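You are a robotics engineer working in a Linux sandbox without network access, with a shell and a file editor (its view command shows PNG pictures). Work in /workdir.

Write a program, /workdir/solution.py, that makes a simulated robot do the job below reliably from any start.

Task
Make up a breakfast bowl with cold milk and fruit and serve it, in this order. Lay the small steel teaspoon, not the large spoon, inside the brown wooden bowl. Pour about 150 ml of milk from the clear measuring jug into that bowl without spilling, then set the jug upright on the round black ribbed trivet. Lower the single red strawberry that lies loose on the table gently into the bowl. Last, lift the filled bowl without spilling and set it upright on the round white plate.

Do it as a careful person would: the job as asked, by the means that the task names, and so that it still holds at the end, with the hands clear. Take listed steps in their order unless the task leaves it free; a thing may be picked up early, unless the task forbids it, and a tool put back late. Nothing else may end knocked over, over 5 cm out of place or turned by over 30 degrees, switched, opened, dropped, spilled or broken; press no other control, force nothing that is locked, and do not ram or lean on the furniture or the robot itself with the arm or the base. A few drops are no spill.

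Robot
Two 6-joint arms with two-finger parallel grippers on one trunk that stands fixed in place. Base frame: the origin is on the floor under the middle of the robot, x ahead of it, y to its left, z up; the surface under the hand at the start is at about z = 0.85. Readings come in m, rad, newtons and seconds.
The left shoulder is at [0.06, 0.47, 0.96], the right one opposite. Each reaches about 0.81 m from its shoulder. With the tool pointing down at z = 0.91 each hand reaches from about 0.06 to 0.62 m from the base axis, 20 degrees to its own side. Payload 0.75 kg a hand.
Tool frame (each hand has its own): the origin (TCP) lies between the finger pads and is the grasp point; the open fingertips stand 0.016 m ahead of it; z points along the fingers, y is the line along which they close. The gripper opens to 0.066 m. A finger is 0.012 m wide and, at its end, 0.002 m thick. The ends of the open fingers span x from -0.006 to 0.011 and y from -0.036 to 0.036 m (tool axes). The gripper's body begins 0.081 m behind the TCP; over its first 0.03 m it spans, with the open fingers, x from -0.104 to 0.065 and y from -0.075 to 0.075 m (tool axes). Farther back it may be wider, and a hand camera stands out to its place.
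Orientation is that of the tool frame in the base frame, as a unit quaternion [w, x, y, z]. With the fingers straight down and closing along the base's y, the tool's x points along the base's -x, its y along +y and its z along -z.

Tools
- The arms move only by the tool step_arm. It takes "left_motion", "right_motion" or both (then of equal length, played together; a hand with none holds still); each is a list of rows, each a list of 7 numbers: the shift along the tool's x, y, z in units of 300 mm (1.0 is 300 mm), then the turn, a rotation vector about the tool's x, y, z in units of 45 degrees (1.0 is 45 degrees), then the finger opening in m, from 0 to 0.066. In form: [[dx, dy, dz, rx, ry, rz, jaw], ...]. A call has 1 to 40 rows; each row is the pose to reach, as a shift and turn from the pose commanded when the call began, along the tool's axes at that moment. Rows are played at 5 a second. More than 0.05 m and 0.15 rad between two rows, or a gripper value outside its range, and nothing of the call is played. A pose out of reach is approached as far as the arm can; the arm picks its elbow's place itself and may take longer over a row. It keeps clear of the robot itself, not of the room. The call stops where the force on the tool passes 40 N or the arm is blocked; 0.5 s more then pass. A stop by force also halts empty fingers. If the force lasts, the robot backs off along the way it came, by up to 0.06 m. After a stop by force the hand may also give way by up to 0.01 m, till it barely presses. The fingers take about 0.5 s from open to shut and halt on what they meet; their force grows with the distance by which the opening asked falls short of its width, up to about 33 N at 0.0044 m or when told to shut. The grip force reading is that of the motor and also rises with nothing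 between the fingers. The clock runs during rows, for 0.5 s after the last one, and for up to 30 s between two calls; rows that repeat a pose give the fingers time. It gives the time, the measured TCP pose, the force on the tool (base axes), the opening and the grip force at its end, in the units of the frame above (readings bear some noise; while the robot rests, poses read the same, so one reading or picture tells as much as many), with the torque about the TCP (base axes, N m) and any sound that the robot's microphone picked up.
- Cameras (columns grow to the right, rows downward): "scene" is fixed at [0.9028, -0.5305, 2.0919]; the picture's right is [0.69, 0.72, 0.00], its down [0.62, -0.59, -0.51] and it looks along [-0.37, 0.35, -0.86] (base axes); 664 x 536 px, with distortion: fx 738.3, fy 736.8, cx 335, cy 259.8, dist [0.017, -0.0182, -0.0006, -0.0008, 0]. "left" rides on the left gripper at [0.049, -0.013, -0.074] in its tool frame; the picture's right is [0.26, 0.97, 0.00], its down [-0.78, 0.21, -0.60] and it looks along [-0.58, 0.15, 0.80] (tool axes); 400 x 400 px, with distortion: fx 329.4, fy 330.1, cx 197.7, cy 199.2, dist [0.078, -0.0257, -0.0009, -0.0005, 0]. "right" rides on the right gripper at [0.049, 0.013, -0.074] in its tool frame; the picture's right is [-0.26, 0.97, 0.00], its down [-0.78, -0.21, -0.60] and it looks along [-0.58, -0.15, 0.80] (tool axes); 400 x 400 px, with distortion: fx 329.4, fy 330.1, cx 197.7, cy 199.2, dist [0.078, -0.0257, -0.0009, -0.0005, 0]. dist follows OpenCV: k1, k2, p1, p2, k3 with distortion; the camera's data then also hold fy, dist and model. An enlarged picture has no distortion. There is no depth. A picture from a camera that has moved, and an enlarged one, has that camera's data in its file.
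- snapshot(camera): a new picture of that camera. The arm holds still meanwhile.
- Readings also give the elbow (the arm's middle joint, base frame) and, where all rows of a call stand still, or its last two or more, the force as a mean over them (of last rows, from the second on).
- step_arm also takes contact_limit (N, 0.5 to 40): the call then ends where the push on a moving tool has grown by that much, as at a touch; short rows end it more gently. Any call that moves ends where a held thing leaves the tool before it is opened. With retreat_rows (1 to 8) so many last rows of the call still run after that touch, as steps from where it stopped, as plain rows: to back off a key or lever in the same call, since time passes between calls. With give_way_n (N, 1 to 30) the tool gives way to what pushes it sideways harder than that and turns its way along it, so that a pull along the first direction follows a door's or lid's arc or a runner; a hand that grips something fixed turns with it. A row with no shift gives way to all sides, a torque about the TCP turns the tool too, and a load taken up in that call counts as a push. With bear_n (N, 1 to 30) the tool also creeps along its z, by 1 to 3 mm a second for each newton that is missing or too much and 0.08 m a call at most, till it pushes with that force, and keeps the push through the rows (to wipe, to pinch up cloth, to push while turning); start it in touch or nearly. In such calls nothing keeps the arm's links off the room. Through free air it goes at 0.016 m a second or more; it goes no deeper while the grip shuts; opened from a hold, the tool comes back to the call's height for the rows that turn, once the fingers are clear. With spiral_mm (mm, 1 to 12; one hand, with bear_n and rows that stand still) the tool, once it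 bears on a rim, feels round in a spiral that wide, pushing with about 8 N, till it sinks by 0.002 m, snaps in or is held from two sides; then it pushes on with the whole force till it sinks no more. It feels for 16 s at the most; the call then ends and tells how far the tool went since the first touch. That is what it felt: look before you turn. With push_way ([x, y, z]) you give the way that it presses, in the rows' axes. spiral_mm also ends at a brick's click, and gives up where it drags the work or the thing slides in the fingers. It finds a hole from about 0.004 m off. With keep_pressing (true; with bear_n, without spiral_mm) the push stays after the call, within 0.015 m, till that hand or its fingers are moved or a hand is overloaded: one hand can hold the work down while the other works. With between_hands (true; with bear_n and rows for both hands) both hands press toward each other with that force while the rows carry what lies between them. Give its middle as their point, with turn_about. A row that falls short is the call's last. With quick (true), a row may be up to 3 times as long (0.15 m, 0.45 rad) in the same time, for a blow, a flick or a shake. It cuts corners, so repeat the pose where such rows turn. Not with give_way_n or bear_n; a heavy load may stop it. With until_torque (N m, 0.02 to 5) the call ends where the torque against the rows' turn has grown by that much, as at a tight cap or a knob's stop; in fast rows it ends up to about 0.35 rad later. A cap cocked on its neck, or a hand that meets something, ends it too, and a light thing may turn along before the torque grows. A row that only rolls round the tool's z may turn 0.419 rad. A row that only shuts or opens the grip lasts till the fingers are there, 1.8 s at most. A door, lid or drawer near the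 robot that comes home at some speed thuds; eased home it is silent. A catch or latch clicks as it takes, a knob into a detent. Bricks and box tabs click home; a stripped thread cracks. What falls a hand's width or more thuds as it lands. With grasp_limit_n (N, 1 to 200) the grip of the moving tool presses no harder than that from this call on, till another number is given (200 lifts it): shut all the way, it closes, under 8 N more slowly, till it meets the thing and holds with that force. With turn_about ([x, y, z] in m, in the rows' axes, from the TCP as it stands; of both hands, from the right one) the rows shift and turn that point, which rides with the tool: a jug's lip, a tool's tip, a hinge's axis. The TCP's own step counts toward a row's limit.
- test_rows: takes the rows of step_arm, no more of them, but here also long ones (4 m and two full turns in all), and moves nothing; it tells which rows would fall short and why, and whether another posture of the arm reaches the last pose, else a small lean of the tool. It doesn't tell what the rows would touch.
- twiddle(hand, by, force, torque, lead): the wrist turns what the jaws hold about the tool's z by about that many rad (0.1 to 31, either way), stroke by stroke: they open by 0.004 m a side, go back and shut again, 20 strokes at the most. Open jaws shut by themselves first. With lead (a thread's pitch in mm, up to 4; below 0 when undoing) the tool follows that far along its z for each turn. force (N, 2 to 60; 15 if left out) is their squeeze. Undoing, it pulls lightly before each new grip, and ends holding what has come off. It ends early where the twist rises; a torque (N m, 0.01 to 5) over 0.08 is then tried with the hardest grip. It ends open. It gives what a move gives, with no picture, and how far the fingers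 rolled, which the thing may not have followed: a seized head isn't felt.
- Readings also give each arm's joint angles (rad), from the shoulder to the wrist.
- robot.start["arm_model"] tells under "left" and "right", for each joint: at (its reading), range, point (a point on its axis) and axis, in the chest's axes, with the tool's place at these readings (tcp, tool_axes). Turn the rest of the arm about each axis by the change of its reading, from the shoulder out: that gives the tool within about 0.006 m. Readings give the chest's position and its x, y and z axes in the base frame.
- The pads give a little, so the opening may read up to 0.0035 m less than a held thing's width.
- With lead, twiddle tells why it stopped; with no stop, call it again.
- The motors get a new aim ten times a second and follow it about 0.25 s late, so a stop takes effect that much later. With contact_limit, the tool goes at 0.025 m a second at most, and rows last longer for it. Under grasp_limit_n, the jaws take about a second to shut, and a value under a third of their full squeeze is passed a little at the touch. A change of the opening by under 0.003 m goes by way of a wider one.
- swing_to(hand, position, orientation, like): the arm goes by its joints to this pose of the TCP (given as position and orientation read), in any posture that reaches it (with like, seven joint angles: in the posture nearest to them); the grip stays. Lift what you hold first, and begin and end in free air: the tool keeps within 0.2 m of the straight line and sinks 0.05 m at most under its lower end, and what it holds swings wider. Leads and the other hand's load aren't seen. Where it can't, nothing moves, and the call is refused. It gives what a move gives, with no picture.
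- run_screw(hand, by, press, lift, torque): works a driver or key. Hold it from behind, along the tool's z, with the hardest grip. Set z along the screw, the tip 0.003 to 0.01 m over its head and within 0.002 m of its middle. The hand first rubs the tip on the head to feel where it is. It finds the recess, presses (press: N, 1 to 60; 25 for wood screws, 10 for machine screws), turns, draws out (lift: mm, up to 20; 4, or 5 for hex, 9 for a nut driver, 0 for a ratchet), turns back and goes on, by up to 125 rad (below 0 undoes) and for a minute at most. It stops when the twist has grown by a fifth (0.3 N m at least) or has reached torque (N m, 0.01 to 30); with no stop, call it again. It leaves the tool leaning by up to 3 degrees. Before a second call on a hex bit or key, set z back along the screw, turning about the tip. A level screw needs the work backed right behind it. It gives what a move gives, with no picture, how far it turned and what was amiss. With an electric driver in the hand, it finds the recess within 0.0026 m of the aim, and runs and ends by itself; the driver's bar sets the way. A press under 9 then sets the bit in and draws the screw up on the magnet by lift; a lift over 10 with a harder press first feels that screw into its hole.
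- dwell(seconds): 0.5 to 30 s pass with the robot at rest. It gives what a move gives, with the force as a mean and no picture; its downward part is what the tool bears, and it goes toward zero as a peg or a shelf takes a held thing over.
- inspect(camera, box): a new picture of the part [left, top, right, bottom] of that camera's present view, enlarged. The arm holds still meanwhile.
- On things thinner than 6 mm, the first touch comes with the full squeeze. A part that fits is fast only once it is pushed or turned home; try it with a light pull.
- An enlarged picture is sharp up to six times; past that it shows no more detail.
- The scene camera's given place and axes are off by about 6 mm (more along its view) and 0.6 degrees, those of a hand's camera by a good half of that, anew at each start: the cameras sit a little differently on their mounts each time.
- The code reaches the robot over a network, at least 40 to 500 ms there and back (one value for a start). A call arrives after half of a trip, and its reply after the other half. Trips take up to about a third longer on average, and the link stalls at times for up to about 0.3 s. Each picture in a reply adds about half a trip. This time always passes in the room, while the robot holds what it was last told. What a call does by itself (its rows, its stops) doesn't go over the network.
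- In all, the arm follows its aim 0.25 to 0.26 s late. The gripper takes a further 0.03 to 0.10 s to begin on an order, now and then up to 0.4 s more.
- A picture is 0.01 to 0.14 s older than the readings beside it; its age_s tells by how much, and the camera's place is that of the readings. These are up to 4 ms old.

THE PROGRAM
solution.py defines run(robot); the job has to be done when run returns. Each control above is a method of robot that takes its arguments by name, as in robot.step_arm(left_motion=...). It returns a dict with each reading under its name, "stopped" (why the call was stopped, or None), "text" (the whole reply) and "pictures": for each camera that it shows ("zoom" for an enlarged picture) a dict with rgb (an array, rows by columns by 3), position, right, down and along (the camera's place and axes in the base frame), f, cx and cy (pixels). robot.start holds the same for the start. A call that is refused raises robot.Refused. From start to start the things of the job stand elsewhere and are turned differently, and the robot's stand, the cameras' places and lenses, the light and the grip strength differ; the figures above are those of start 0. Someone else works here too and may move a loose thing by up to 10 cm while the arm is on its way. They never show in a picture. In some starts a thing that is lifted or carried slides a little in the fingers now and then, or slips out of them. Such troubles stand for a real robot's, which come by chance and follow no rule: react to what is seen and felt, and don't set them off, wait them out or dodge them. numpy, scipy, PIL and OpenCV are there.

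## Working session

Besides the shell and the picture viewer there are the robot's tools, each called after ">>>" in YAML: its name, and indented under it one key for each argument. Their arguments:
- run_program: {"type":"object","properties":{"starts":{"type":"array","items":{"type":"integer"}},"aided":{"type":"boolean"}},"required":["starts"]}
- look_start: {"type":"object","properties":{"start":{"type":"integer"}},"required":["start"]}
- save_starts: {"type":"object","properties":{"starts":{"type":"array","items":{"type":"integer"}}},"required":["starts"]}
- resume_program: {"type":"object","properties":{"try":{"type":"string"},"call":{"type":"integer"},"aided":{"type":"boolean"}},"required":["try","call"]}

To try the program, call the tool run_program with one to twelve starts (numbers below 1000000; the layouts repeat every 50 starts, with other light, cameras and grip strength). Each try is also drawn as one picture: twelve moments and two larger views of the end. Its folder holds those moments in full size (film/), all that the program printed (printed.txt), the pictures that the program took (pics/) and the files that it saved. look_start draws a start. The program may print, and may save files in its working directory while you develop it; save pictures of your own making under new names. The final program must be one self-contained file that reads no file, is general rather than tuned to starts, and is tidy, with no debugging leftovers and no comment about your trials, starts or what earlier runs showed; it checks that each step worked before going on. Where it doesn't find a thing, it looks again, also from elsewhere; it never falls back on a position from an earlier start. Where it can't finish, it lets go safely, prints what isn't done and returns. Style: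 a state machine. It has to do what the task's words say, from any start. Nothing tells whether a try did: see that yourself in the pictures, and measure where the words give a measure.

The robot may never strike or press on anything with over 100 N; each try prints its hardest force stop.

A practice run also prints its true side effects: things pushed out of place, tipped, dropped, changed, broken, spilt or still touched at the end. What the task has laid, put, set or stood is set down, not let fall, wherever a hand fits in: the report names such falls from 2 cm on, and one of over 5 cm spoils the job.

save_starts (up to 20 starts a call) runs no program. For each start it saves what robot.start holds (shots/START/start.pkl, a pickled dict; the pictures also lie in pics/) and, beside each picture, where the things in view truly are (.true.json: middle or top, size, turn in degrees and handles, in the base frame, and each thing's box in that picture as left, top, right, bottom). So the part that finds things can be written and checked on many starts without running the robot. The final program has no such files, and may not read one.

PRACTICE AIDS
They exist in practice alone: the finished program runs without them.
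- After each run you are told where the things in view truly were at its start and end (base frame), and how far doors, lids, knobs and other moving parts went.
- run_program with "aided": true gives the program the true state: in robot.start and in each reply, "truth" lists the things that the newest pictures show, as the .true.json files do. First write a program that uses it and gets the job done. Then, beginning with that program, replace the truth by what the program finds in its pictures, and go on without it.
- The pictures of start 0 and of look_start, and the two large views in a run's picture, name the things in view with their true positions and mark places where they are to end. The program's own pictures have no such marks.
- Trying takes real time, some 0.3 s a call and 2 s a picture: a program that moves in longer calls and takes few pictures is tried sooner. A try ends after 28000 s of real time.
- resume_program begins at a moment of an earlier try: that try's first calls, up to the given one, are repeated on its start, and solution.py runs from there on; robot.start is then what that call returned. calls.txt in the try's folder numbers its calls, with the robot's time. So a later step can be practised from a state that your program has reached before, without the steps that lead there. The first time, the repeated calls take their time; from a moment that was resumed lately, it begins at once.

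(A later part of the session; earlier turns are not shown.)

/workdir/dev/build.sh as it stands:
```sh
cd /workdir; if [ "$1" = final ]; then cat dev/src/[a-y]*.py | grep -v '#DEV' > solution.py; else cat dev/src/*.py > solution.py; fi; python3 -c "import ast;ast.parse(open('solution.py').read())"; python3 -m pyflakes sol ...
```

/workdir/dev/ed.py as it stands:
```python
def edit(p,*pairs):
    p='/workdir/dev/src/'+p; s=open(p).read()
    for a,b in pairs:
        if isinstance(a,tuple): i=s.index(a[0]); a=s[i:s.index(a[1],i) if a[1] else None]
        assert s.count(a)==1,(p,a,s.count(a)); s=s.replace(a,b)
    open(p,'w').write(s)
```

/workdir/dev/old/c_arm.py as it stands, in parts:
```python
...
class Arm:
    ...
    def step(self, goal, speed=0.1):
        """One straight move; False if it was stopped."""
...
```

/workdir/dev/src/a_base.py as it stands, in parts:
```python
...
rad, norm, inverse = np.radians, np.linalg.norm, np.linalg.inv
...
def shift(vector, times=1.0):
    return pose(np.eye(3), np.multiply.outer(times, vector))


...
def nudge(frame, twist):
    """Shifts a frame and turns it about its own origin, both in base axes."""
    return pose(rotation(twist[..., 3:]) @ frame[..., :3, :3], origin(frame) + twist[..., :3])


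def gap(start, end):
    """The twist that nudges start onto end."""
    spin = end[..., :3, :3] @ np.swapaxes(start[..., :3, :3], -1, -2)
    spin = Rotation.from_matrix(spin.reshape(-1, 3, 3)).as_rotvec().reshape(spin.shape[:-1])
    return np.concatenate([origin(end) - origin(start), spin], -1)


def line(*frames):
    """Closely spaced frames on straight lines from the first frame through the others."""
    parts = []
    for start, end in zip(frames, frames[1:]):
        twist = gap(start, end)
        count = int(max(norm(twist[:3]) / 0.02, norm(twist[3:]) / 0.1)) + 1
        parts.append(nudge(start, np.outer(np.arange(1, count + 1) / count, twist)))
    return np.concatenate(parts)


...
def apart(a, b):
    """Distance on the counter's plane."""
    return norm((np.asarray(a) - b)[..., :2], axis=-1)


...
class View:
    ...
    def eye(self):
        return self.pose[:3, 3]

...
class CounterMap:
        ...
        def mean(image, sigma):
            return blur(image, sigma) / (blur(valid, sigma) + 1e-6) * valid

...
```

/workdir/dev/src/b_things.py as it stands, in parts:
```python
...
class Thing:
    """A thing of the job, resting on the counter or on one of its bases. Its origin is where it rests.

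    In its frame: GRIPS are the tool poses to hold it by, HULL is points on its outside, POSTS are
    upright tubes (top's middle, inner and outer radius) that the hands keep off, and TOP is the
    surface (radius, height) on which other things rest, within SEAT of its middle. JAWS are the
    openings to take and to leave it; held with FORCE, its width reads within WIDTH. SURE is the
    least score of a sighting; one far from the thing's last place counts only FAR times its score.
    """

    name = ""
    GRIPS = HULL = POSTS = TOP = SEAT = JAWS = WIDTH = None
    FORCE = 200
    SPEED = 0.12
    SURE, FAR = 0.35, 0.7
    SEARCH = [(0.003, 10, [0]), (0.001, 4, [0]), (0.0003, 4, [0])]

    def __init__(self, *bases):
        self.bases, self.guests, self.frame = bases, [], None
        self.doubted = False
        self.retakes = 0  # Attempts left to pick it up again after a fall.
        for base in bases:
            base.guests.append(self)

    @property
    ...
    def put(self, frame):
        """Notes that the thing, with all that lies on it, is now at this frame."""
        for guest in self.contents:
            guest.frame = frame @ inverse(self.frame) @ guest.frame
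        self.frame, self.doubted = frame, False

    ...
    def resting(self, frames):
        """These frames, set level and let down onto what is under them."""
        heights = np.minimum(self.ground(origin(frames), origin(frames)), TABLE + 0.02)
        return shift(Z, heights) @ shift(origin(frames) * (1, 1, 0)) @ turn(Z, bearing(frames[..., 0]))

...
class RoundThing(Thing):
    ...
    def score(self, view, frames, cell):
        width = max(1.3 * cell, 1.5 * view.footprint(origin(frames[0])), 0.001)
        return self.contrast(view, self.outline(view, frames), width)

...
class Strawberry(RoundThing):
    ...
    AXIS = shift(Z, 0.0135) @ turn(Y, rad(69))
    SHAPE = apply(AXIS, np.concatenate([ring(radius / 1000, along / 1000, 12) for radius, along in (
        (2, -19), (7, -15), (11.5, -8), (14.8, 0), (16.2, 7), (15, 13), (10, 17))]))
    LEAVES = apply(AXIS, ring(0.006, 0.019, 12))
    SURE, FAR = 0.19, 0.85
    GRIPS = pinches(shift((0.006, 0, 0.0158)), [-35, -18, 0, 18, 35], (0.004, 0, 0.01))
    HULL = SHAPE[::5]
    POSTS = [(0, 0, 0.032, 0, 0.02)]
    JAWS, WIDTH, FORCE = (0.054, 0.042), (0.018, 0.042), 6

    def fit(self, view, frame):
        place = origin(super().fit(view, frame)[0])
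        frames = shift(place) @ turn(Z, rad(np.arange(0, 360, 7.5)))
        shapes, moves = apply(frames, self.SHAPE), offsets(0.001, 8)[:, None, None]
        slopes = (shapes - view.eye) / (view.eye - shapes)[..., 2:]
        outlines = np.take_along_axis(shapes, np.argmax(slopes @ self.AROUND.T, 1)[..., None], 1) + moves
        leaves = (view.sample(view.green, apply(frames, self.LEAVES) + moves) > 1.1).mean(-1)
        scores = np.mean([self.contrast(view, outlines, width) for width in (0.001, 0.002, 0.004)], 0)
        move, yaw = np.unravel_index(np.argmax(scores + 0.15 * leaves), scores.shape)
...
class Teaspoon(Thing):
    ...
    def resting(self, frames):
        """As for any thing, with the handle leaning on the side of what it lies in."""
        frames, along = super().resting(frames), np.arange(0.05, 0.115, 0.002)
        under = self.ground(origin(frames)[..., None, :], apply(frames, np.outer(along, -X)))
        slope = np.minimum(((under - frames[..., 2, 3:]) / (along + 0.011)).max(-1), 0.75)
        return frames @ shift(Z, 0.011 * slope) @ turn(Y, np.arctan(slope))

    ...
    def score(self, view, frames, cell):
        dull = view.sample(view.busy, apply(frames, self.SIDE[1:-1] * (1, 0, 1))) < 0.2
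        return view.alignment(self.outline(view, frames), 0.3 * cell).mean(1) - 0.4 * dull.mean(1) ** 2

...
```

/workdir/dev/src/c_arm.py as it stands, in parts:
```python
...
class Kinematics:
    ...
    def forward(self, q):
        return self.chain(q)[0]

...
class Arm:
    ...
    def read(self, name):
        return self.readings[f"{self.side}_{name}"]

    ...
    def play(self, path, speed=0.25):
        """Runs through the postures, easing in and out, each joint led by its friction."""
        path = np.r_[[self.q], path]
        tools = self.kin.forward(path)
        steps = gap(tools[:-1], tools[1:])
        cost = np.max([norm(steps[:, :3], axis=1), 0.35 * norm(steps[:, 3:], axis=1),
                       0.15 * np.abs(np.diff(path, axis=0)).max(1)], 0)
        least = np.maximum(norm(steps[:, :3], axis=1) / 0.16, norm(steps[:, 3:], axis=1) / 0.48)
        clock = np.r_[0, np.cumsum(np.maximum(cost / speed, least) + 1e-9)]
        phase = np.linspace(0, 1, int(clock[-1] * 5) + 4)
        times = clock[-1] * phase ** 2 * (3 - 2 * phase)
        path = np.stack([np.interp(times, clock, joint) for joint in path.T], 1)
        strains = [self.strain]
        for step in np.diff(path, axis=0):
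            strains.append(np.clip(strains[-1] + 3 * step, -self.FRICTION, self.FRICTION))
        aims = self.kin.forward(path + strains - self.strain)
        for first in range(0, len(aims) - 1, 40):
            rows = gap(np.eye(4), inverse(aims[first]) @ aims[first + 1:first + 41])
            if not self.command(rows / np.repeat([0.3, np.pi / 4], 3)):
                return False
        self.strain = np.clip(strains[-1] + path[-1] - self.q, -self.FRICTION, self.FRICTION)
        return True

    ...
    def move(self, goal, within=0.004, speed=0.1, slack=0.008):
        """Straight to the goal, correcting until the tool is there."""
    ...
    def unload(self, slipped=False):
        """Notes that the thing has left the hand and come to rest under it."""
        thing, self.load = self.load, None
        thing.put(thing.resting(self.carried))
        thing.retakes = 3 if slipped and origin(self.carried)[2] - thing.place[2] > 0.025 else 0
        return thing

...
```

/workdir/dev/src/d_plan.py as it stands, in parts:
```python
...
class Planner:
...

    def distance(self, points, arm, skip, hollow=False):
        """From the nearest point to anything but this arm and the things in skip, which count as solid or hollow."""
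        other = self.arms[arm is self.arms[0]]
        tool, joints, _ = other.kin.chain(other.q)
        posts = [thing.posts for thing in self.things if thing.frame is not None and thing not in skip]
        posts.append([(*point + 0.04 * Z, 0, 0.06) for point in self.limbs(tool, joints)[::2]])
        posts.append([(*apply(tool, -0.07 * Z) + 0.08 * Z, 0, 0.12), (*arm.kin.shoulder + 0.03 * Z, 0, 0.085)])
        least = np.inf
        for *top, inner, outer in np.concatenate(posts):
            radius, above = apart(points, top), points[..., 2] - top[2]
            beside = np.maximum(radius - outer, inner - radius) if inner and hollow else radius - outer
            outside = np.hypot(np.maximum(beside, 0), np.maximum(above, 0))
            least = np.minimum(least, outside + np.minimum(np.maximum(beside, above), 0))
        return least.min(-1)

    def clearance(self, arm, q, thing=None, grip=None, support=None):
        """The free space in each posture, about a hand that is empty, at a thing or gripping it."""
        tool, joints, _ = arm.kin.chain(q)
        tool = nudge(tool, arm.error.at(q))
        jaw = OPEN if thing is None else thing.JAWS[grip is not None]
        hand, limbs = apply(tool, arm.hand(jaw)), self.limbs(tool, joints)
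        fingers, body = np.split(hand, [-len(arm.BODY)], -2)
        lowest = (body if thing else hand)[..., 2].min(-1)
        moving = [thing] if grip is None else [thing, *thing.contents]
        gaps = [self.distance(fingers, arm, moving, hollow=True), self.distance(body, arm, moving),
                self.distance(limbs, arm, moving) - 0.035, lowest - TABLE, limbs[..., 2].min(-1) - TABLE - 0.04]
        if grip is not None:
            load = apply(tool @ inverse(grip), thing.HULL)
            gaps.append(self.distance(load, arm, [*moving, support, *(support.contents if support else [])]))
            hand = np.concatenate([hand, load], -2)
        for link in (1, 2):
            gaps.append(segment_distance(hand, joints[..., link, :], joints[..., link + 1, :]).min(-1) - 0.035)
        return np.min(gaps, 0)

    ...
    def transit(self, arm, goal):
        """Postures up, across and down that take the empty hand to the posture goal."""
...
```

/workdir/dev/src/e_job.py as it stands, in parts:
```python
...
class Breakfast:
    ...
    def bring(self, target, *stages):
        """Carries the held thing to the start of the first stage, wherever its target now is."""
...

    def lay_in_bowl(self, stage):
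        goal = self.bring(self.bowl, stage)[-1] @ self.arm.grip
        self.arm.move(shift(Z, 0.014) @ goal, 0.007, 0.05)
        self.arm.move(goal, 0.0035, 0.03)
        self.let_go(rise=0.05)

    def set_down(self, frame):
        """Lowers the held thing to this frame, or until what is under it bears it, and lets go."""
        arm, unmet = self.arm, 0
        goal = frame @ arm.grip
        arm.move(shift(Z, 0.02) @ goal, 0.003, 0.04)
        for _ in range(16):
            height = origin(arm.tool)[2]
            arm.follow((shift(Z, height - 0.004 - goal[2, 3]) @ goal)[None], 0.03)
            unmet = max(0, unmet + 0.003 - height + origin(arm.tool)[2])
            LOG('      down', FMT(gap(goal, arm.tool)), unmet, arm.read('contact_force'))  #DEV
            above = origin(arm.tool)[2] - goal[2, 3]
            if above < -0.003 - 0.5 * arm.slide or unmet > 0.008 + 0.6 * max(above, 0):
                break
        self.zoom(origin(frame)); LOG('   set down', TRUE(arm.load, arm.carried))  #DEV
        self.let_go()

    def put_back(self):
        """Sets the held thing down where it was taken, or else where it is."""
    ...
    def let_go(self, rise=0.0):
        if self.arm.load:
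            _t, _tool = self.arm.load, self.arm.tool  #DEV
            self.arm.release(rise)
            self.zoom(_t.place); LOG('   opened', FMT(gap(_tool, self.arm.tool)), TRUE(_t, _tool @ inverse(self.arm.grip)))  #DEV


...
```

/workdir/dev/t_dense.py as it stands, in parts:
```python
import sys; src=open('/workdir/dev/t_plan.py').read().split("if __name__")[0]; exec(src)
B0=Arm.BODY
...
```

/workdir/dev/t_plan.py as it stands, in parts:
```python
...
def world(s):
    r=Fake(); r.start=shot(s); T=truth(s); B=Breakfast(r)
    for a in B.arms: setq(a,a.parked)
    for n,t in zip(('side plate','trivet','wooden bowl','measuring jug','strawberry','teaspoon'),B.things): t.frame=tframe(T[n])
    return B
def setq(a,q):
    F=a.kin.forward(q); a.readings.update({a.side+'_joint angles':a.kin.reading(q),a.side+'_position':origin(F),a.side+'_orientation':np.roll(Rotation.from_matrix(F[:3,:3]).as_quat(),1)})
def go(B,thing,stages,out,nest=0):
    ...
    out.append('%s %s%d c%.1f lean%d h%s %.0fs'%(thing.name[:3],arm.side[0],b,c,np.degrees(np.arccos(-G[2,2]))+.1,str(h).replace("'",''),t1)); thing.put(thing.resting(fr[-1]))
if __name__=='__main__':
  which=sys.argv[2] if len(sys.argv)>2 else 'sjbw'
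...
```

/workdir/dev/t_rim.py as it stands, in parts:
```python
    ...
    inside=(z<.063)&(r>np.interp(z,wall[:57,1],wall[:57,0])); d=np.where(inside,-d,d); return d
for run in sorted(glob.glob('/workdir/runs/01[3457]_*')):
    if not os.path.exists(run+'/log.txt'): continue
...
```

View /tmp/m.png

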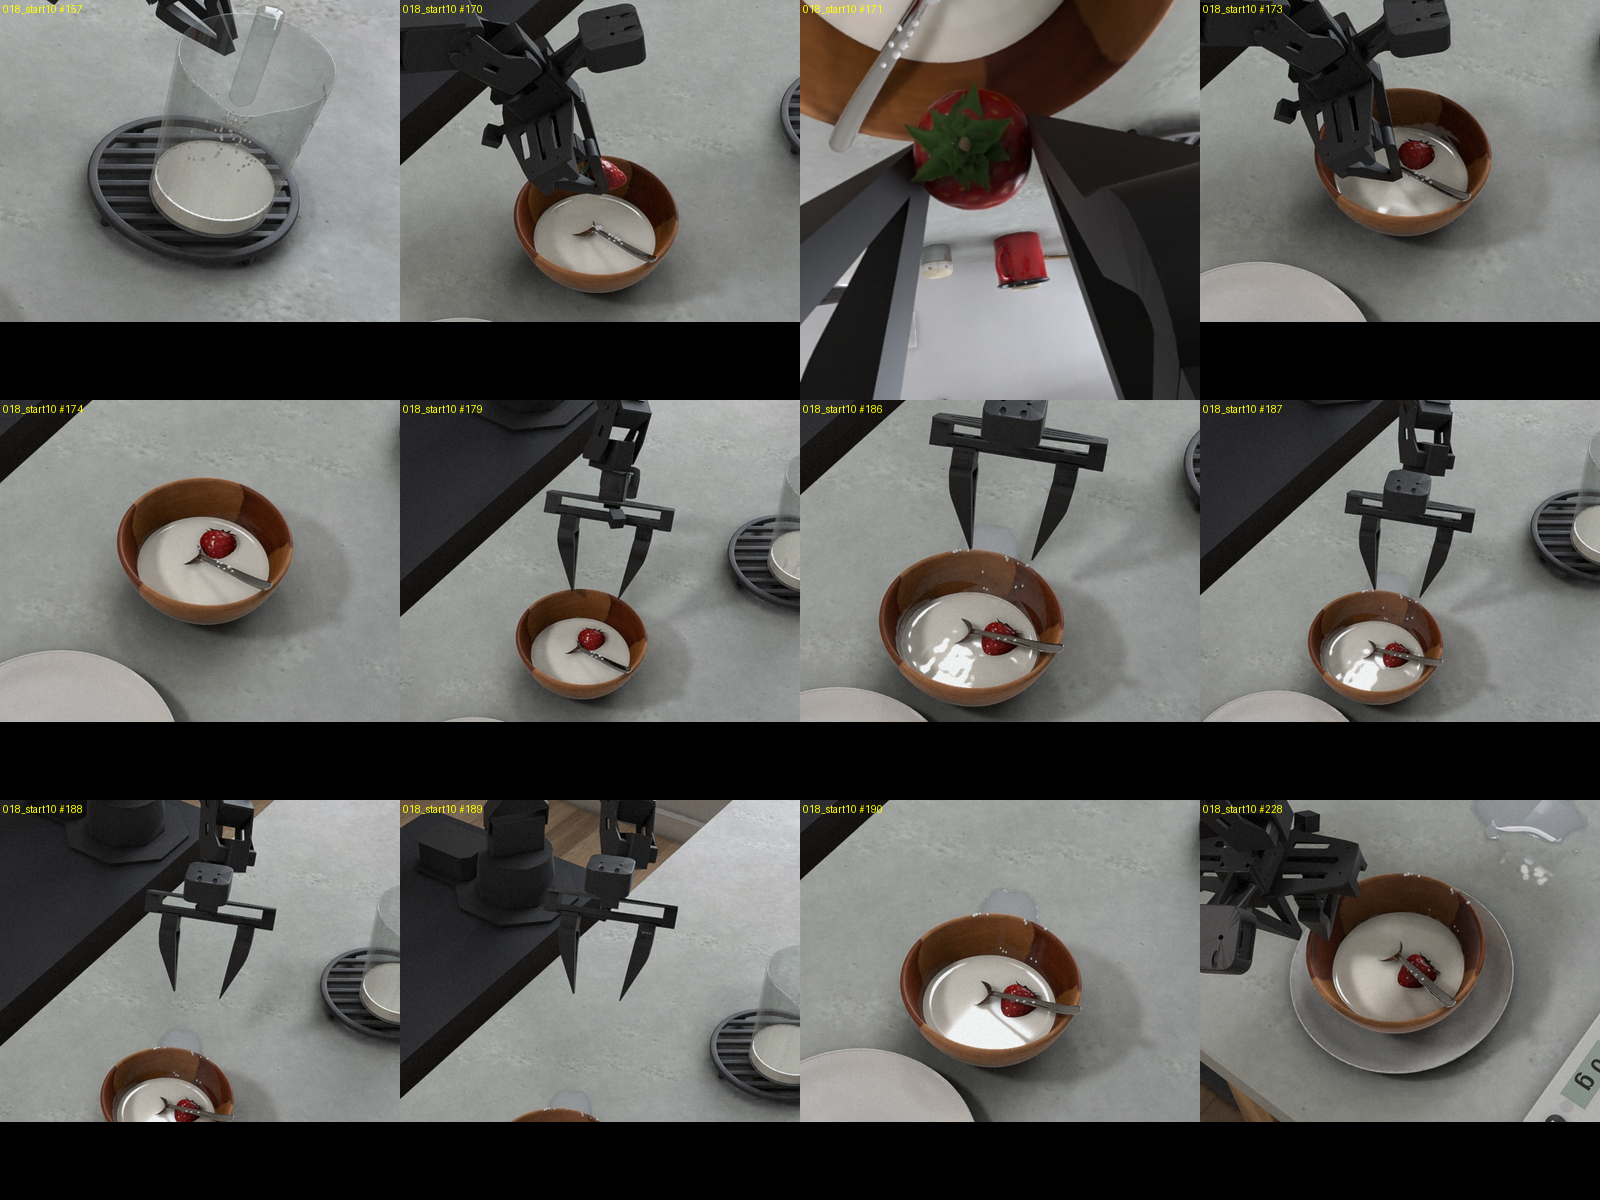

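```bash
cd /workdir; cat > dev/t_rows.py <<'EOF'
import sys; src=open('/workdir/dev/t_plan.py').read().split("if __name__")[0]; exec(src)
B=world(10); a=B.arms[0]; B.jug.put(B.jug.resting(B.trivet.frame)); rng=np.random.default_rng(0); W=[]
def command(rows,**o):
    R=np.r_[np.zeros((1,6)),rows*np.repeat([.3,np.pi/4],3)]; F=nudge(np.eye(4),R); g=gap(F[:-1],F[1:])
    W.append((norm(g[:,:3],axis=1).max(),norm(g[:,3:],axis=1).max(),norm(g[:,:3],axis=1).argmax()+1)); return True
a.command=command
for k in range(40):
    q=np.array([-0.706,0.385,1.561,-0.416,0.697,0.756])+rng.normal(0,.1,6)*(k>0); setq(a,q); a.strain=np.zeros(6)
    a.play(np.concatenate(B.planner.transit(a,a.parked)))
W=np.array(W); print(W[0],W.max(0),(W[:,0]>.05).mean(),(W[:,1]>.15).mean())
EOF
python3 dev/t_rows.py; grep -l "steps farther" runs/*/printed.txt; sed -i 's/01\[3457\]/01[8]/' dev/t_rim.py; python3 dev/t_rim.py LOWER_BERRY; grep -n "line(" dev/src/*.py | grep -v outline
```

```text
[ 0.044  0.123 16.   ] [ 0.045  0.132 19.   ] 0.0 0.0
runs/018_start10/printed.txt
018_start10 lean 35 ytilt -0 dense 5.4 at [ 23.  41. -36.] sparse 6.4 body 16.8 steps 4 left [0.9 0.6 10.0 ] F [-5.9, -9.3, 20.8]
018_start128 lean 18 ytilt 0 dense 18.9 at [ 22. -40. -34.] sparse 18.7 body 33.0 steps 5 left [-0.6 -0.3 -2.3 ] F [5.1, 5.8, -6.9]
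018_start130 lean 18 ytilt 0 dense 22.6 at [ 21. -39. -30.] sparse 22.5 body 37.7 steps 1 left [-1.5 0.8 -0.8 ] F [4.5, 5.5, 6.5]
018_start138 lean 35 ytilt 0 dense 11.4 at [ 27.  43. -46.] sparse 11.4 body 11.2 steps 5 left [0.1 -0.4 -3.5 ] F [4.0, 5.6, -4.1]
018_start138 lean 36 ytilt -1 dense 6.8 at [-26. -42. -44.] sparse 6.7 body 25.2 steps 1 left [0.0 0.9 2.5 ] F [-2.9, -5.5, 1.8]
018_start2 lean 18 ytilt -0 dense 12.8 at [-21.  40. -32.] sparse 12.6 body 46.8 steps 5 left [0.7 -1.0 -3.2 ] F [-3.5, -4.7, -7.6]
018_start5 lean 24 ytilt 24 dense 11.5 at [ 24. -42. -40.] sparse 12.3 body 38.0 steps 1 left [0.4 2.0 0.7 ] F [6.0, 7.4, 11.4]
dev/src/a_base.py:80:def line(*frames):
dev/src/c_arm.py:301:            self.follow(line(self.tool, goal), speed)
dev/src/c_arm.py:321:        tools = line(self.tool, goal)
```

```bash
cd /workdir; for s in 128 5 130 138 2 10; do echo "--- $s"; awk '/CHECK_JUG/{exit} {print}' runs/018_start$s/log.txt | grep -E "^== (FETCH|TAKE)|TROUBLE|opened|lifted|plan |STOP" | cut -c1-120 | sed -e 's/ cpu.*//'; done; echo; grep -n -E "^==|TROUBLE|opened|lifted|brought|set down|hang|picture|width|plan |STOP" runs/018_start138/log.txt | cut -c1-130 | sed -e 's/ cpu.*//' | awk '/TAKE_JUG/{p=1} /CHECK_BERRY/{exit} p'
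```

```text
--- 128
== TAKE_SPOON 10.6
   plan 1.0699 right lean 15.0 cam up 0.2588 [0.987 0.376 1.491 0.201 1.038 2.533]
TROUBLE the teaspoon is no longer where it was
== TAKE_SPOON 46.6
   plan 0.9496 right lean 15.0 cam up 0.2588 [0.833 0.433 1.402 0.279 1.143 2.113]
   lifted #33 true-est [-14 -2 -1] yaw -1 tilt 6/0.2 0.0052
   opened [-1.2 -1.5 30.4 | -1.4 1.4 -0.2] #37 true-est [-14 1 -1] yaw 0 tilt 31/26.9
== TAKE_SPOON 110.8
== FETCH_BOWL 110.8
   plan 0.1614 left lean 22.0768 cam up -0.3011 [-0.758  0.519  1.142 -0.256  1.145  1.278]
   lifted #47 true-est [-18 -2 -1] yaw -94 tilt 4/0.4 0.0056
   opened [-2.6 8.9 4.3 | 1.4 0.9 0.3] #54 true-est [-17 -3 4] yaw -94 tilt 0/0.5
== TAKE_SPOON 191.6
   plan 16.7417 right lean 0.0 cam up -0.0 [ 0.865  0.477  1.281  0.122  0.838 -0.127]
TROUBLE the teaspoon slipped out of the fingers
STOP stopped in row 1 (right hand): the held thing left the tool; the commanded pose is now the measured one [] [-2.4, -
--- 5
== TAKE_SPOON 10.4
   plan 0.9031 left lean 15.0 cam up -0.2588 [-1.035  0.516  1.249  0.022  1.137  0.09 ]
   lifted #19 true-est [-24 -18 1] yaw 0 tilt 1/0.2 0.0055
   opened [-2.4 -1.0 34.3 | 1.1 0.9 -0.3] #23 true-est [-19 -17 -2] yaw -1 tilt 32/27.2
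== TAKE_SPOON 75.1
== FETCH_BOWL 75.1
   plan 0.1067 left lean 13.0 cam up -0.0 [-0.87   0.55   1.059  0.089  1.332  1.407]
   lifted #33 true-est [-23 -11 -2] yaw 5 tilt 5/0.3 0.0046
   opened [-5.2 4.5 9.3 | 0.9 0.7 -0.0] #40 true-est [-22 -13 3] yaw 6 tilt 0/0.5
== TAKE_SPOON 150.4
   plan 16.4845 left lean 15.0 cam up 0.2588 [-0.964  0.347  1.658  0.389  0.397  2.712]
   lifted #50 true-est [-18 -17 2] yaw 0 tilt 32/30.8 0.0053
   opened [-0.1 1.6 34.8 | 0.9 0.9 -0.4] #54 true-est [-19 -16 -1] yaw -0 tilt 32/27.0
--- 130
== TAKE_SPOON 10.9
   plan 0.4595 right lean 15.0 cam up 0.2588 [0.983 0.523 1.243 0.227 1.364 1.505]
   lifted #20 true-est [-13 -6 1] yaw 1 tilt 0/0.8 0.0056
   opened [-0.7 -0.4 30.3 | -1.2 1.5 0.1] #24 true-est [-10 -6 -3] yaw 0 tilt 31/27.1
== TAKE_SPOON 81.2
== FETCH_BOWL 81.2
   plan 0.0883 right lean 13.0 cam up -0.0 [ 0.792  0.52   1.116 -0.063  1.253  1.673]
   lifted #34 true-est [-14 -6 -4] yaw -167 tilt 4/0.3 0.0046
   opened [-5.2 -7.3 -7.1 | 0.3 -0.5 -0.4] #41 true-est [-15 -6 3] yaw -167 tilt 0/0.5
== TAKE_SPOON 164.3
   plan 16.356 right lean 15.0 cam up 0.2588 [ 0.743  0.396  1.583 -2.413 -0.63  -1.101]
   lifted #51 true-est [-10 -5 0] yaw 0 tilt 31/30.1 0.0056
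   opened [-2.3 -1.8 31.1 | -1.4 1.6 0.1] #55 true-est [-11 -5 -2] yaw -1 tilt 31/27.1
--- 138
== TAKE_SPOON 11.4
   plan 0.3051 left lean 15.0 cam up 0.2588 [-1.179  0.472  1.311 -0.11   1.075 -2.778]
   lifted #19 true-est [12 20 1] yaw -1 tilt 1/0.1 0.005
   opened [-2.8 1.3 37.2 | 1.0 1.1 -0.1] #23 true-est [12 20 -3] yaw -1 tilt 31/27.1
== TAKE_SPOON 83.8
== FETCH_BOWL 83.8
   plan 0.0783 left lean 13.0 cam up -0.0 [-0.705  0.424  1.26  -0.211  1.303 -0.563]
   lifted #33 true-est [14 26 -5] yaw -91 tilt 5/0.4 0.0046
   opened [-2.7 7.1 8.0 | 1.0 1.1 0.1] #40 true-est [13 26 1] yaw -91 tilt 0/0.4
== TAKE_SPOON 173.5
   plan 17.7117 left lean 15.0 cam up 0.2588 [-0.599  0.501  1.407 -0.86   0.858 -1.807]
   lifted #50 true-est [13 22 2] yaw -0 tilt 32/30.8 0.0053
   opened [-0.9 0.8 35.0 | 1.2 1.2 -0.0] #54 true-est [13 21 -2] yaw -0 tilt 33/30.7
--- 2
== TAKE_SPOON 42.4
   plan 0.3898 right lean 0.0 cam up -0.0 [ 1.116  0.479  1.279 -0.017  1.371 -0.825]
   lifted #27 true-est [5 -12 1] yaw -0 tilt 2/0.4 0.0053
   opened [-0.7 0.4 36.2 | -1.6 1.2 0.1] #31 true-est [4 -11 -1] yaw 0 tilt 31/27.1
== TAKE_SPOON 114.2
== FETCH_BOWL 114.2
   plan 0.0438 right lean 13.0 cam up -0.0 [ 0.904  0.316  1.45  -0.079  1.131 -1.389]
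   lifted #41 true-est [5 -13 -10] yaw -78 tilt 5/0.5 0.0046
   opened [-4.5 -3.6 8.6 | -0.8 1.0 0.2] #48 true-est [5 -13 -7] yaw -79 tilt 0/0.3
== TAKE_SPOON 204.1
   plan 16.0387 right lean 15.0 cam up 0.2588 [ 0.998  0.396  1.588  2.455 -0.55   0.889]
   lifted #58 true-est [7 -11 0] yaw -1 tilt 31/29.4 0.0053
   opened [-3.6 1.1 34.1 | -1.1 1.1 0.3] #62 true-est [5 -11 -2] yaw -1 tilt 32/27.4
--- 10
== TAKE_SPOON 10.3
   plan 0.198 left lean 0.0 cam up -0.0 [-1.126  0.47   1.35   0.021  1.32  -0.018]
   lifted #19 true-est [13 -10 -1] yaw 0 tilt 1/0.1 0.0058
   opened [-2.1 1.3 31.7 | 1.6 1.1 -0.2] #23 true-est [6 -12 -5] yaw 0 tilt 29/26.7
== TAKE_SPOON 95.9
== FETCH_BOWL 95.9
   plan 0.0379 right lean 13.0 cam up -0.0 [0.908 0.543 1.111 0.023 1.289 1.442]
   lifted #42 true-est [13 -17 -5] yaw 87 tilt 5/0.5 0.0045
   opened [-2.8 -5.7 9.7 | -1.0 0.7 -0.4] #49 true-est [12 -18 -0] yaw 87 tilt 0/0.6
== TAKE_SPOON 172.1
   plan 16.8079 left lean 15.0 cam up 0.2588 [-1.015  0.453  1.504 -2.373 -0.636 -1.08 ]
TROUBLE the teaspoon is no longer where it was
== TAKE_SPOON 312.9
   plan 16.5761 left lean 15.0 cam up 0.2588 [-1.039  0.481  1.47   0.833  0.681  1.954]
   lifted #90 true-est [4 -10 -4] yaw -1 tilt 29/31.3 0.0058
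   opened [-0.6 2.0 30.8 | 1.4 1.0 0.1] #94 true-est [5 -11 -4] yaw -1 tilt 29/27.3

215:== TAKE_JUG 245.4
221:   plan 1.5954 left lean 42.0 cam up 0.6691 [-0.322  0.448  1.326 -0.09   2.056 -0.168]
246:   width 0.0096 33.0
248:   lifted #67 true-est [8 30 -4] yaw 3 tilt 5/1.5 0.0096
249:== POUR 282.2
255:   hang 0.01 0.7302 0.0339 [0.0 0.0 -10.0 | 0.0 0.0 0.0]
257:   hang 0.006 0.6502 0.0437 [0.0 0.0 -6.0 | 0.0 0.0 0.0]
259:   hang 0.0168 0.5993 0.0408 [-2.6 2.0 -15.3 | 1.2 1.6 0.0]
261:   hang 0.037 0.831 0.5622 [-13.5 0.7 -30.5 | 0.4 8.0 -0.0]
263:TROUBLE the jug slid in the fingers
264:   picture 72
265:== POUR 302.9
271:   hang 0.0145 0.5651 0.0283 [-11.8 0.5 -9.7 | 0.3 6.0 -0.0]
273:   hang 0.0044 0.5599 0.0 [-3.8 0.2 -3.4 | 0.1 2.0 -0.0]
275:   hang 0.0147 0.5299 0.0088 [-11.9 0.7 -9.7 | 0.4 6.0 -0.0]
277:   hang 0.0 0.5649 0.0 [0.0 0.0 0.0 | 0.0 0.0 0.0]
278:   brought #77 true-est [9 8 16] yaw -0 tilt 1/0.4 0.0092
355:== STAND_JUG 385.7
361:   hang 0.0132 0.6179 0.0062 [-7.7 0.4 -10.7 | 0.2 4.0 -0.0]
363:   hang 0.0091 0.5605 0.0 [-7.7 -0.5 -6.6 | -0.2 4.0 0.0]
365:   hang 0.0158 0.5857 0.0304 [-7.6 -2.1 -12.5 | -1.1 3.8 0.0]
366:TROUBLE the jug slipped out of the fingers
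367:   picture 112
368:== CHECK_JUG 398.7
369:STOP stopped in row 1 (left hand): the held thing left the tool; the commanded pose is now the measured one [] [0.2, -0.3, 0.7
375:== TAKE_JUG 407.8
380:   plan 0.3779 left lean 42.0 cam up -0.6691 [-0.67  -0.03   1.927  0.015  0.471 -0.087]
403:   width 0.0099 32.8
406:   lifted #122 true-est [14 22 -3] yaw 0 tilt 3/0.5 0.0096
407:== POUR 445.2
408:== STAND_JUG 445.2
413:   hang 0.0067 1.0668 0.0 [-2.0 -2.7 -5.3 | -1.6 1.2 0.0]
415:   hang 0.011 1.0603 0.0185 [-1.9 -2.7 -9.3 | -1.6 1.2 0.0]
417:   hang 0.0086 1.0102 0.0189 [-1.8 -2.8 -7.2 | -1.7 1.1 0.0]
419:   hang 0.011 1.0354 0.0285 [-1.6 -2.9 -9.3 | -1.7 1.0 0.0]
420:   brought #127 true-est [15 25 -3] yaw 1 tilt 3/0.1 0.0096
443:   set down #130 true-est [15 24 1] yaw -0 tilt 0/0.8
445:   opened [-12.3 6.9 7.8 | -0.1 1.2 0.3] #131 true-est [15 24 1] yaw -0 tilt 0/0.8
446:== CHECK_JUG 475.1
```

```bash
cd /workdir; cat dev/t_sag.py; sed -n 246,280p runs/018_start138/log.txt | cut -c1-150
```

```text
import glob,re,sys
import numpy as np
for run in sorted(sum([glob.glob(f'runs/{b}_*') for b in sys.argv[1:]],[])):
    out=[];st='';base=None
    try: L=open(run+'/log.txt').read().split('\n')
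    except: continue
    for l in L:
        if l.startswith('=='):
            st=l.split()[1]
            if st.startswith(('TAKE','FETCH')): out.append('| '+st.split('_')[1][:2])
        m=re.search(r'(gone\?|lifted|brought|set down) #\d+ true-est \[([^\]]*)\] yaw (\S+) tilt (\S+)/(\S+)',l)
        if m:
            e=np.array(m[2].split(),float)
            if m[1]=='gone?':
                if st.startswith(('TAKE','FETCH')): base=e
            elif m[1]!='set down': d=e-base; out.append('%d,%d/%d'%(np.hypot(*d[:2]),d[2],float(m[4])-float(m[5])) if 'BERRY' not in st else '%d,%d'%(np.hypot(*d[:2]),d[2]))
        if 'slipped' in l: out.append('SLIP')
    print(run[5:].replace('_start',':'),*out)
   width 0.0096 33.0
      step left [0.336 0.333 0.976] [0.2 0.6 -4.2 | 1.5 -0.0 0.8] [-0.2, 0.7, -13.9]
   lifted #67 true-est [8 30 -4] yaw 3 tilt 5/1.5 0.0096
== POUR 282.2 cpu 32.3974 wall 299.4356
   present plate 536 share 1.0 ratio 2.9374
   present trivet 536 share 1.0 ratio 1.7999
   present wooden bowl 536 share 1.0 ratio 2.5685
   present strawberry 536 share 1.0 ratio 1.0126
   carry 1.2257 height 0.0492
   hang 0.01 0.7302 0.0339 [0.0 0.0 -10.0 | 0.0 0.0 0.0]
   part [-0.1 2.2 2.3 | 0.5 -0.0 0.2] bend 1.5899
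   hang 0.006 0.6502 0.0437 [0.0 0.0 -6.0 | 0.0 0.0 0.0]
   part [-0.8 -0.2 0.7 | 0.4 -0.4 -0.1] bend 1.9001
   hang 0.0168 0.5993 0.0408 [-2.6 2.0 -15.3 | 1.2 1.6 0.0]
   part [-4.3 0.0 1.6 | 0.1 -0.1 0.5] bend 1.7965
   hang 0.037 0.831 0.5622 [-13.5 0.7 -30.5 | 0.4 8.0 -0.0]
      step left [0.183 0.008 1.   ] [-0.4 -2.5 -3.2 | 0.0 -0.0 0.3] [7.6, -15.3, -4.5]
TROUBLE the jug slid in the fingers
   picture 72
== POUR 302.9 cpu 35.1003 wall 328.6666
   present plate 536 share 1.0 ratio 2.9353
   present trivet 536 share 1.0 ratio 1.7934
   present wooden bowl 536 share 1.0 ratio 2.557
   present strawberry 536 share 1.0 ratio 0.9989
   carry 1.1408 height 0.0372
   hang 0.0145 0.5651 0.0283 [-11.8 0.5 -9.7 | 0.3 6.0 -0.0]
   part [-1.4 0.2 -1.0 | 0.0 -0.2 0.2] bend 1.7979
   hang 0.0044 0.5599 0.0 [-3.8 0.2 -3.4 | 0.1 2.0 -0.0]
   part [-1.7 0.8 -0.8 | 0.1 0.1 -0.5] bend 1.7994
   hang 0.0147 0.5299 0.0088 [-11.9 0.7 -9.7 | 0.4 6.0 -0.0]
   part [-0.1 0.6 0.5 | -0.2 0.3 0.0] bend 1.8006
   hang 0.0 0.5649 0.0 [0.0 0.0 0.0 | 0.0 0.0 0.0]
   brought #77 true-est [9 8 16] yaw -0 tilt 1/0.4 0.0092
   left look 54 err [-10.9 -18.3 -10.5 | 3.0 -2.8 -3.7] new [-2.2 -2.4 -0.5 | 0.3 -1.1 -0.2] sd [13.9 14.7 20.5 | 5.4 4.4 2.3]
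   gone? #79 true-est [12 25 1] yaw -91 tilt 0/0.0
```

```bash
cd /workdir; sed -i '/#DEV HOOK/d' dev/src/z_dev.py; cat > /tmp/e1.py <<'EOF'
exec(open('dev/ed.py').read())
edit('a_base.py',('''def line(*frames):
    """Closely spaced frames on straight lines from the first frame through the others."""''','''def line(*frames, step=(0.02, 0.1)):
    """Frames on straight lines from the first through the others, at most a step (shift, turn) apart."""'''),
("norm(twist[:3]) / 0.02, norm(twist[3:]) / 0.1))","norm(twist[:3]) / step[0], norm(twist[3:]) / step[1]))"))
edit('c_arm.py',("""        aims = self.kin.forward(path + strains - self.strain)
""","""        aims = self.kin.forward(path + strains - self.strain)
        aims = np.r_[aims[:1], line(*aims, step=(0.049, 0.147))]
"""),
("""        thing.retakes = 3 if slipped and""","""        thing.retakes = thing.RETAKES if slipped and"""))
edit('b_things.py',("""    least score of a sighting; one far from the thing's last place counts only FAR times its score.
""","""    least score of a sighting; one far from the thing's last place counts only FAR times its score.
    If it has fallen into its place, up to RETAKES attempts are made to set it down properly.
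"""),("""    SURE, FAR = 0.35, 0.7
""","""    SURE, FAR = 0.35, 0.7
    RETAKES = 3
"""),("""        self.retakes = 0  # Attempts left to pick it up again after a fall.
""","""        self.retakes = 0
"""),("""    JAWS, WIDTH, FORCE = (0.054, 0.042), (0.018, 0.042), 6
""","""    JAWS, WIDTH, FORCE = (0.054, 0.042), (0.018, 0.042), 6
    RETAKES = 0  # The open fingers have no room beside it in the bowl.
"""))
edit('d_plan.py',('''    def distance(self, points, arm, skip, hollow=False):
        """From the nearest point to anything but this arm and the things in skip, which count as solid or hollow."""
''','''    def distance(self, points, arm, skip, solid=False):
        """From the nearest of the points to anything but this arm and the things in skip; solid fills hollows."""
'''),("np.maximum(radius - outer, inner - radius) if inner and hollow else radius - outer","radius - outer if solid or not inner else np.maximum(radius - outer, inner - radius)"),
("self.distance(fingers, arm, moving, hollow=True), self.distance(body, arm, moving),","self.distance(fingers, arm, moving), self.distance(body, arm, moving, solid=True),"))
edit('e_job.py',('''    def lay_in_bowl(self, stage):
        goal = self.bring(self.bowl, stage)[-1] @ self.arm.grip
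        self.arm.move(shift(Z, 0.014) @ goal, 0.007, 0.05)
        self.arm.move(goal, 0.0035, 0.03)
        self.let_go(rise=0.05)

    def set_down(self, frame):
        """Lowers the held thing to this frame, or until what is under it bears it, and lets go."""
''','''    def lay_in_bowl(self, stage):
        self.set_down(shift(Z, 0.004) @ self.bring(self.bowl, stage)[-1], rise=0.05)

    def set_down(self, frame, rise=0.0):
        """Lowers the held thing to just under this frame, or until something bears it, and lets go."""
'''),("0.5 * arm.slide","0.8 * arm.slide"),("""  #DEV
        self.let_go()
""","""  #DEV
        self.let_go(rise)
"""))
EOF
python3 /tmp/e1.py; cat dev/t_retake.py; python3 dev/t_retake.py 2>&1 | tail -20; grep -h -B1 -A12 "down \[" runs/018_start128/log.txt | sed -n 1,40p | cut -c1-150
```

```text
exec(open('/workdir/dev/t_plan.py').read().split("if __name__")[0])
rng=np.random.default_rng(0)
for s in eval(sys.argv[1]):
    o=[]
    for k in range(3):
        B=world(s); a=rng.uniform(0,6.3); B.spoon.frame=B.spoon.resting(shift(B.bowl.place)@turn(Z,a)@shift(X,rng.uniform(0,.03)))
        c,arm,G,q=B.planner.take(B.spoon,[B.spoon_stage()]); o.append('sp%.1f'%c)
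        B.jug.put(B.jug.resting(B.trivet.frame))
        B.berry.frame=B.berry.resting(shift(B.bowl.place)@turn(Z,a+rng.uniform(-2,2))@shift(X,rng.uniform(.025,.04))@turn(Z,rng.uniform(0,6.3)))
        c,arm,G,q=B.planner.take(B.berry,[B.berry_stage()]); o.append('be%.1f'%c)
    print(s,*o,flush=True)
Traceback (most recent call last):
  File "/workdir/dev/t_retake.py", line 3, in <module>
    for s in eval(sys.argv[1]):
                  ~~~~~~~~^^^
IndexError: list index out of range
      step left [0.38  0.022 0.929] [-0.1 0.4 0.3 | -0.1 0.1 -0.0] [-7.0, 8.9, 0.6]
      down [-0.1 0.4 18.1 | -0.1 0.1 -0.0] 0 [-7.0, 8.9, 0.6]
      step left [0.38  0.022 0.925] [0.6 0.1 1.3 | -0.2 -0.1 0.0] [2.3, -1.7, 4.9]
      down [0.6 0.1 15.4 | -0.2 -0.1 0.0] 0.0003 [2.3, -1.7, 4.9]
      step left [0.38  0.022 0.923] [-1.1 -0.7 0.7 | -0.2 -0.1 0.0] [1.8, -0.5, 4.7]
      down [-1.1 -0.7 12.1 | -0.2 -0.1 0.0] 0.0 [1.8, -0.5, 4.7]
      step left [0.38  0.022 0.919] [-1.1 -0.3 -0.9 | 0.1 -0.1 -0.1] [-2.5, 0.3, 4.0]
      down [-1.1 -0.3 7.2 | 0.1 -0.1 -0.1] 0 [-2.5, 0.3, 4.0]
      step left [0.38  0.022 0.915] [1.2 -0.1 0.2 | -0.1 -0.2 -0.1] [0.8, -1.6, 6.8]
      down [1.2 -0.1 3.4 | -0.1 -0.2 -0.1] 0 [0.8, -1.6, 6.8]
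      step left [0.38  0.022 0.911] [0.4 -0.5 0.5 | -0.4 -0.2 0.2] [3.5, -2.7, 6.5]
      down [0.4 -0.5 -0.1 | -0.4 -0.2 0.2] 0 [3.5, -2.7, 6.5]
      step left [0.38  0.022 0.907] [-0.2 -0.5 1.6 | -0.5 -0.0 -0.2] [-7.6, 8.0, 2.1]
      down [-0.2 -0.5 -2.5 | -0.5 -0.0 -0.2] 0.0006 [-7.6, 8.0, 2.1]
      step left [0.38  0.022 0.905] [0.5 -0.9 2.9 | -0.5 -0.1 -0.0] [0.1, 2.0, 10.2]
      down [0.5 -0.9 -3.6 | -0.5 -0.1 -0.0] 0.0025 [0.1, 2.0, 10.2]
   set down #53 true-est [-17 -3 4] yaw -94 tilt 0/0.5
      step left [0.378 0.029 0.926] [-0.4 1.2 -14.1 | 1.4 0.9 0.3] [10.4, -15.0, -4.4]
   opened [-2.6 8.9 4.3 | 1.4 0.9 0.3] #54 true-est [-17 -3 4] yaw -94 tilt 0/0.5
== CHECK_SPOON 179.5 cpu 25.6674 wall 209.6837
      step left [0.371 0.055 0.977] [-1.3 2.6 -3.1 | 0.6 0.3 0.2] [0.9, -1.3, -7.7]
   present plate 536 share 1.0 ratio 2.9106
   present trivet 536 share 1.0 ratio 1.9412
   fit wooden bowl scene 0.7015 [ 0.449 -0.003  0.85 ] [-1.7 -1.7 0.0 | 0.0 0.0 0.0] #55 true-est [-15 -1 1] yaw -94 tilt 0/0.0
   present jug 536 share 1.0 ratio 1.4832
   present strawberry 536 share 1.0 ratio 0.9852
   fit teaspoon scene 0.5589 [ 0.439 -0.011  0.864] [-0.6 -0.6 -0.1 | -0.5 0.3 -2.5] #56 true-est [-12 -1 -0] yaw 0 tilt 31/30.3
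== TAKE_SPOON 191.6 cpu 26.4421 wall 221.8974
--
      step left [0.629 0.152 0.976] [1.1 -1.0 2.8 | 0.0 -0.5 -0.4] [12.4, -8.2, 3.1]
      down [1.1 -1.0 16.1 | 0.0 -0.5 -0.4] 0.0018 [12.4, -8.2, 3.1]
      step left [0.629 0.152 0.974] [1.0 0.1 0.4 | 0.0 -0.7 -0.1] [10.7, -6.6, 4.4]
      down [1.0 0.1 12.5 | 0.0 -0.7 -0.1] 0.0012 [10.7, -6.6, 4.4]
      step left [0.629 0.152 0.971] [0.2 0.3 2.6 | 0.1 -0.3 -0.1] [1.7, -2.1, 7.6]
      down [0.2 0.3 11.2 | 0.1 -0.3 -0.1] 0.0028 [1.7, -2.1, 7.6]
      step left [0.629 0.152 0.969] [0.4 0.1 3.2 | -0.1 -0.4 -0.0] [-1.6, -1.5, 8.3]
      down [0.4 0.1 10.4 | -0.1 -0.4 -0.0] 0.005 [-1.6, -1.5, 8.3]
      step left [0.629 0.152 0.969] [0.8 -0.1 2.9 | -0.9 -0.3 0.2] [-7.7, 1.4, 6.5]
      down [0.8 -0.1 9.2 | -0.9 -0.3 0.2] 0.0069 [-7.7, 1.4, 6.5]
      step left [0.629 0.152 0.967] [-0.2 -0.9 3.5 | -0.5 -0.3 0.0] [-3.3, 1.6, 7.9]
```

```bash
cd /workdir; sed -i '/berry/d' dev/t_retake.py; python3 dev/t_retake.py "[2,5,10,28,30,38,8]"; sh dev/build.sh; awk 'length>120 && !/#DEV/' solution.py
```

```text
2 sp0.5 sp1.5 sp1.9
5 sp3.0 sp3.6 spinf
10 sp1.1 sp0.9 sp1.1
28 sp3.3 spinf sp3.5
30 sp3.9 spinf sp2.9
38 sp0.6 sp1.9 sp0.4
8 sp0.7 sp0.3 sp0.4
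1742 solution.py
```

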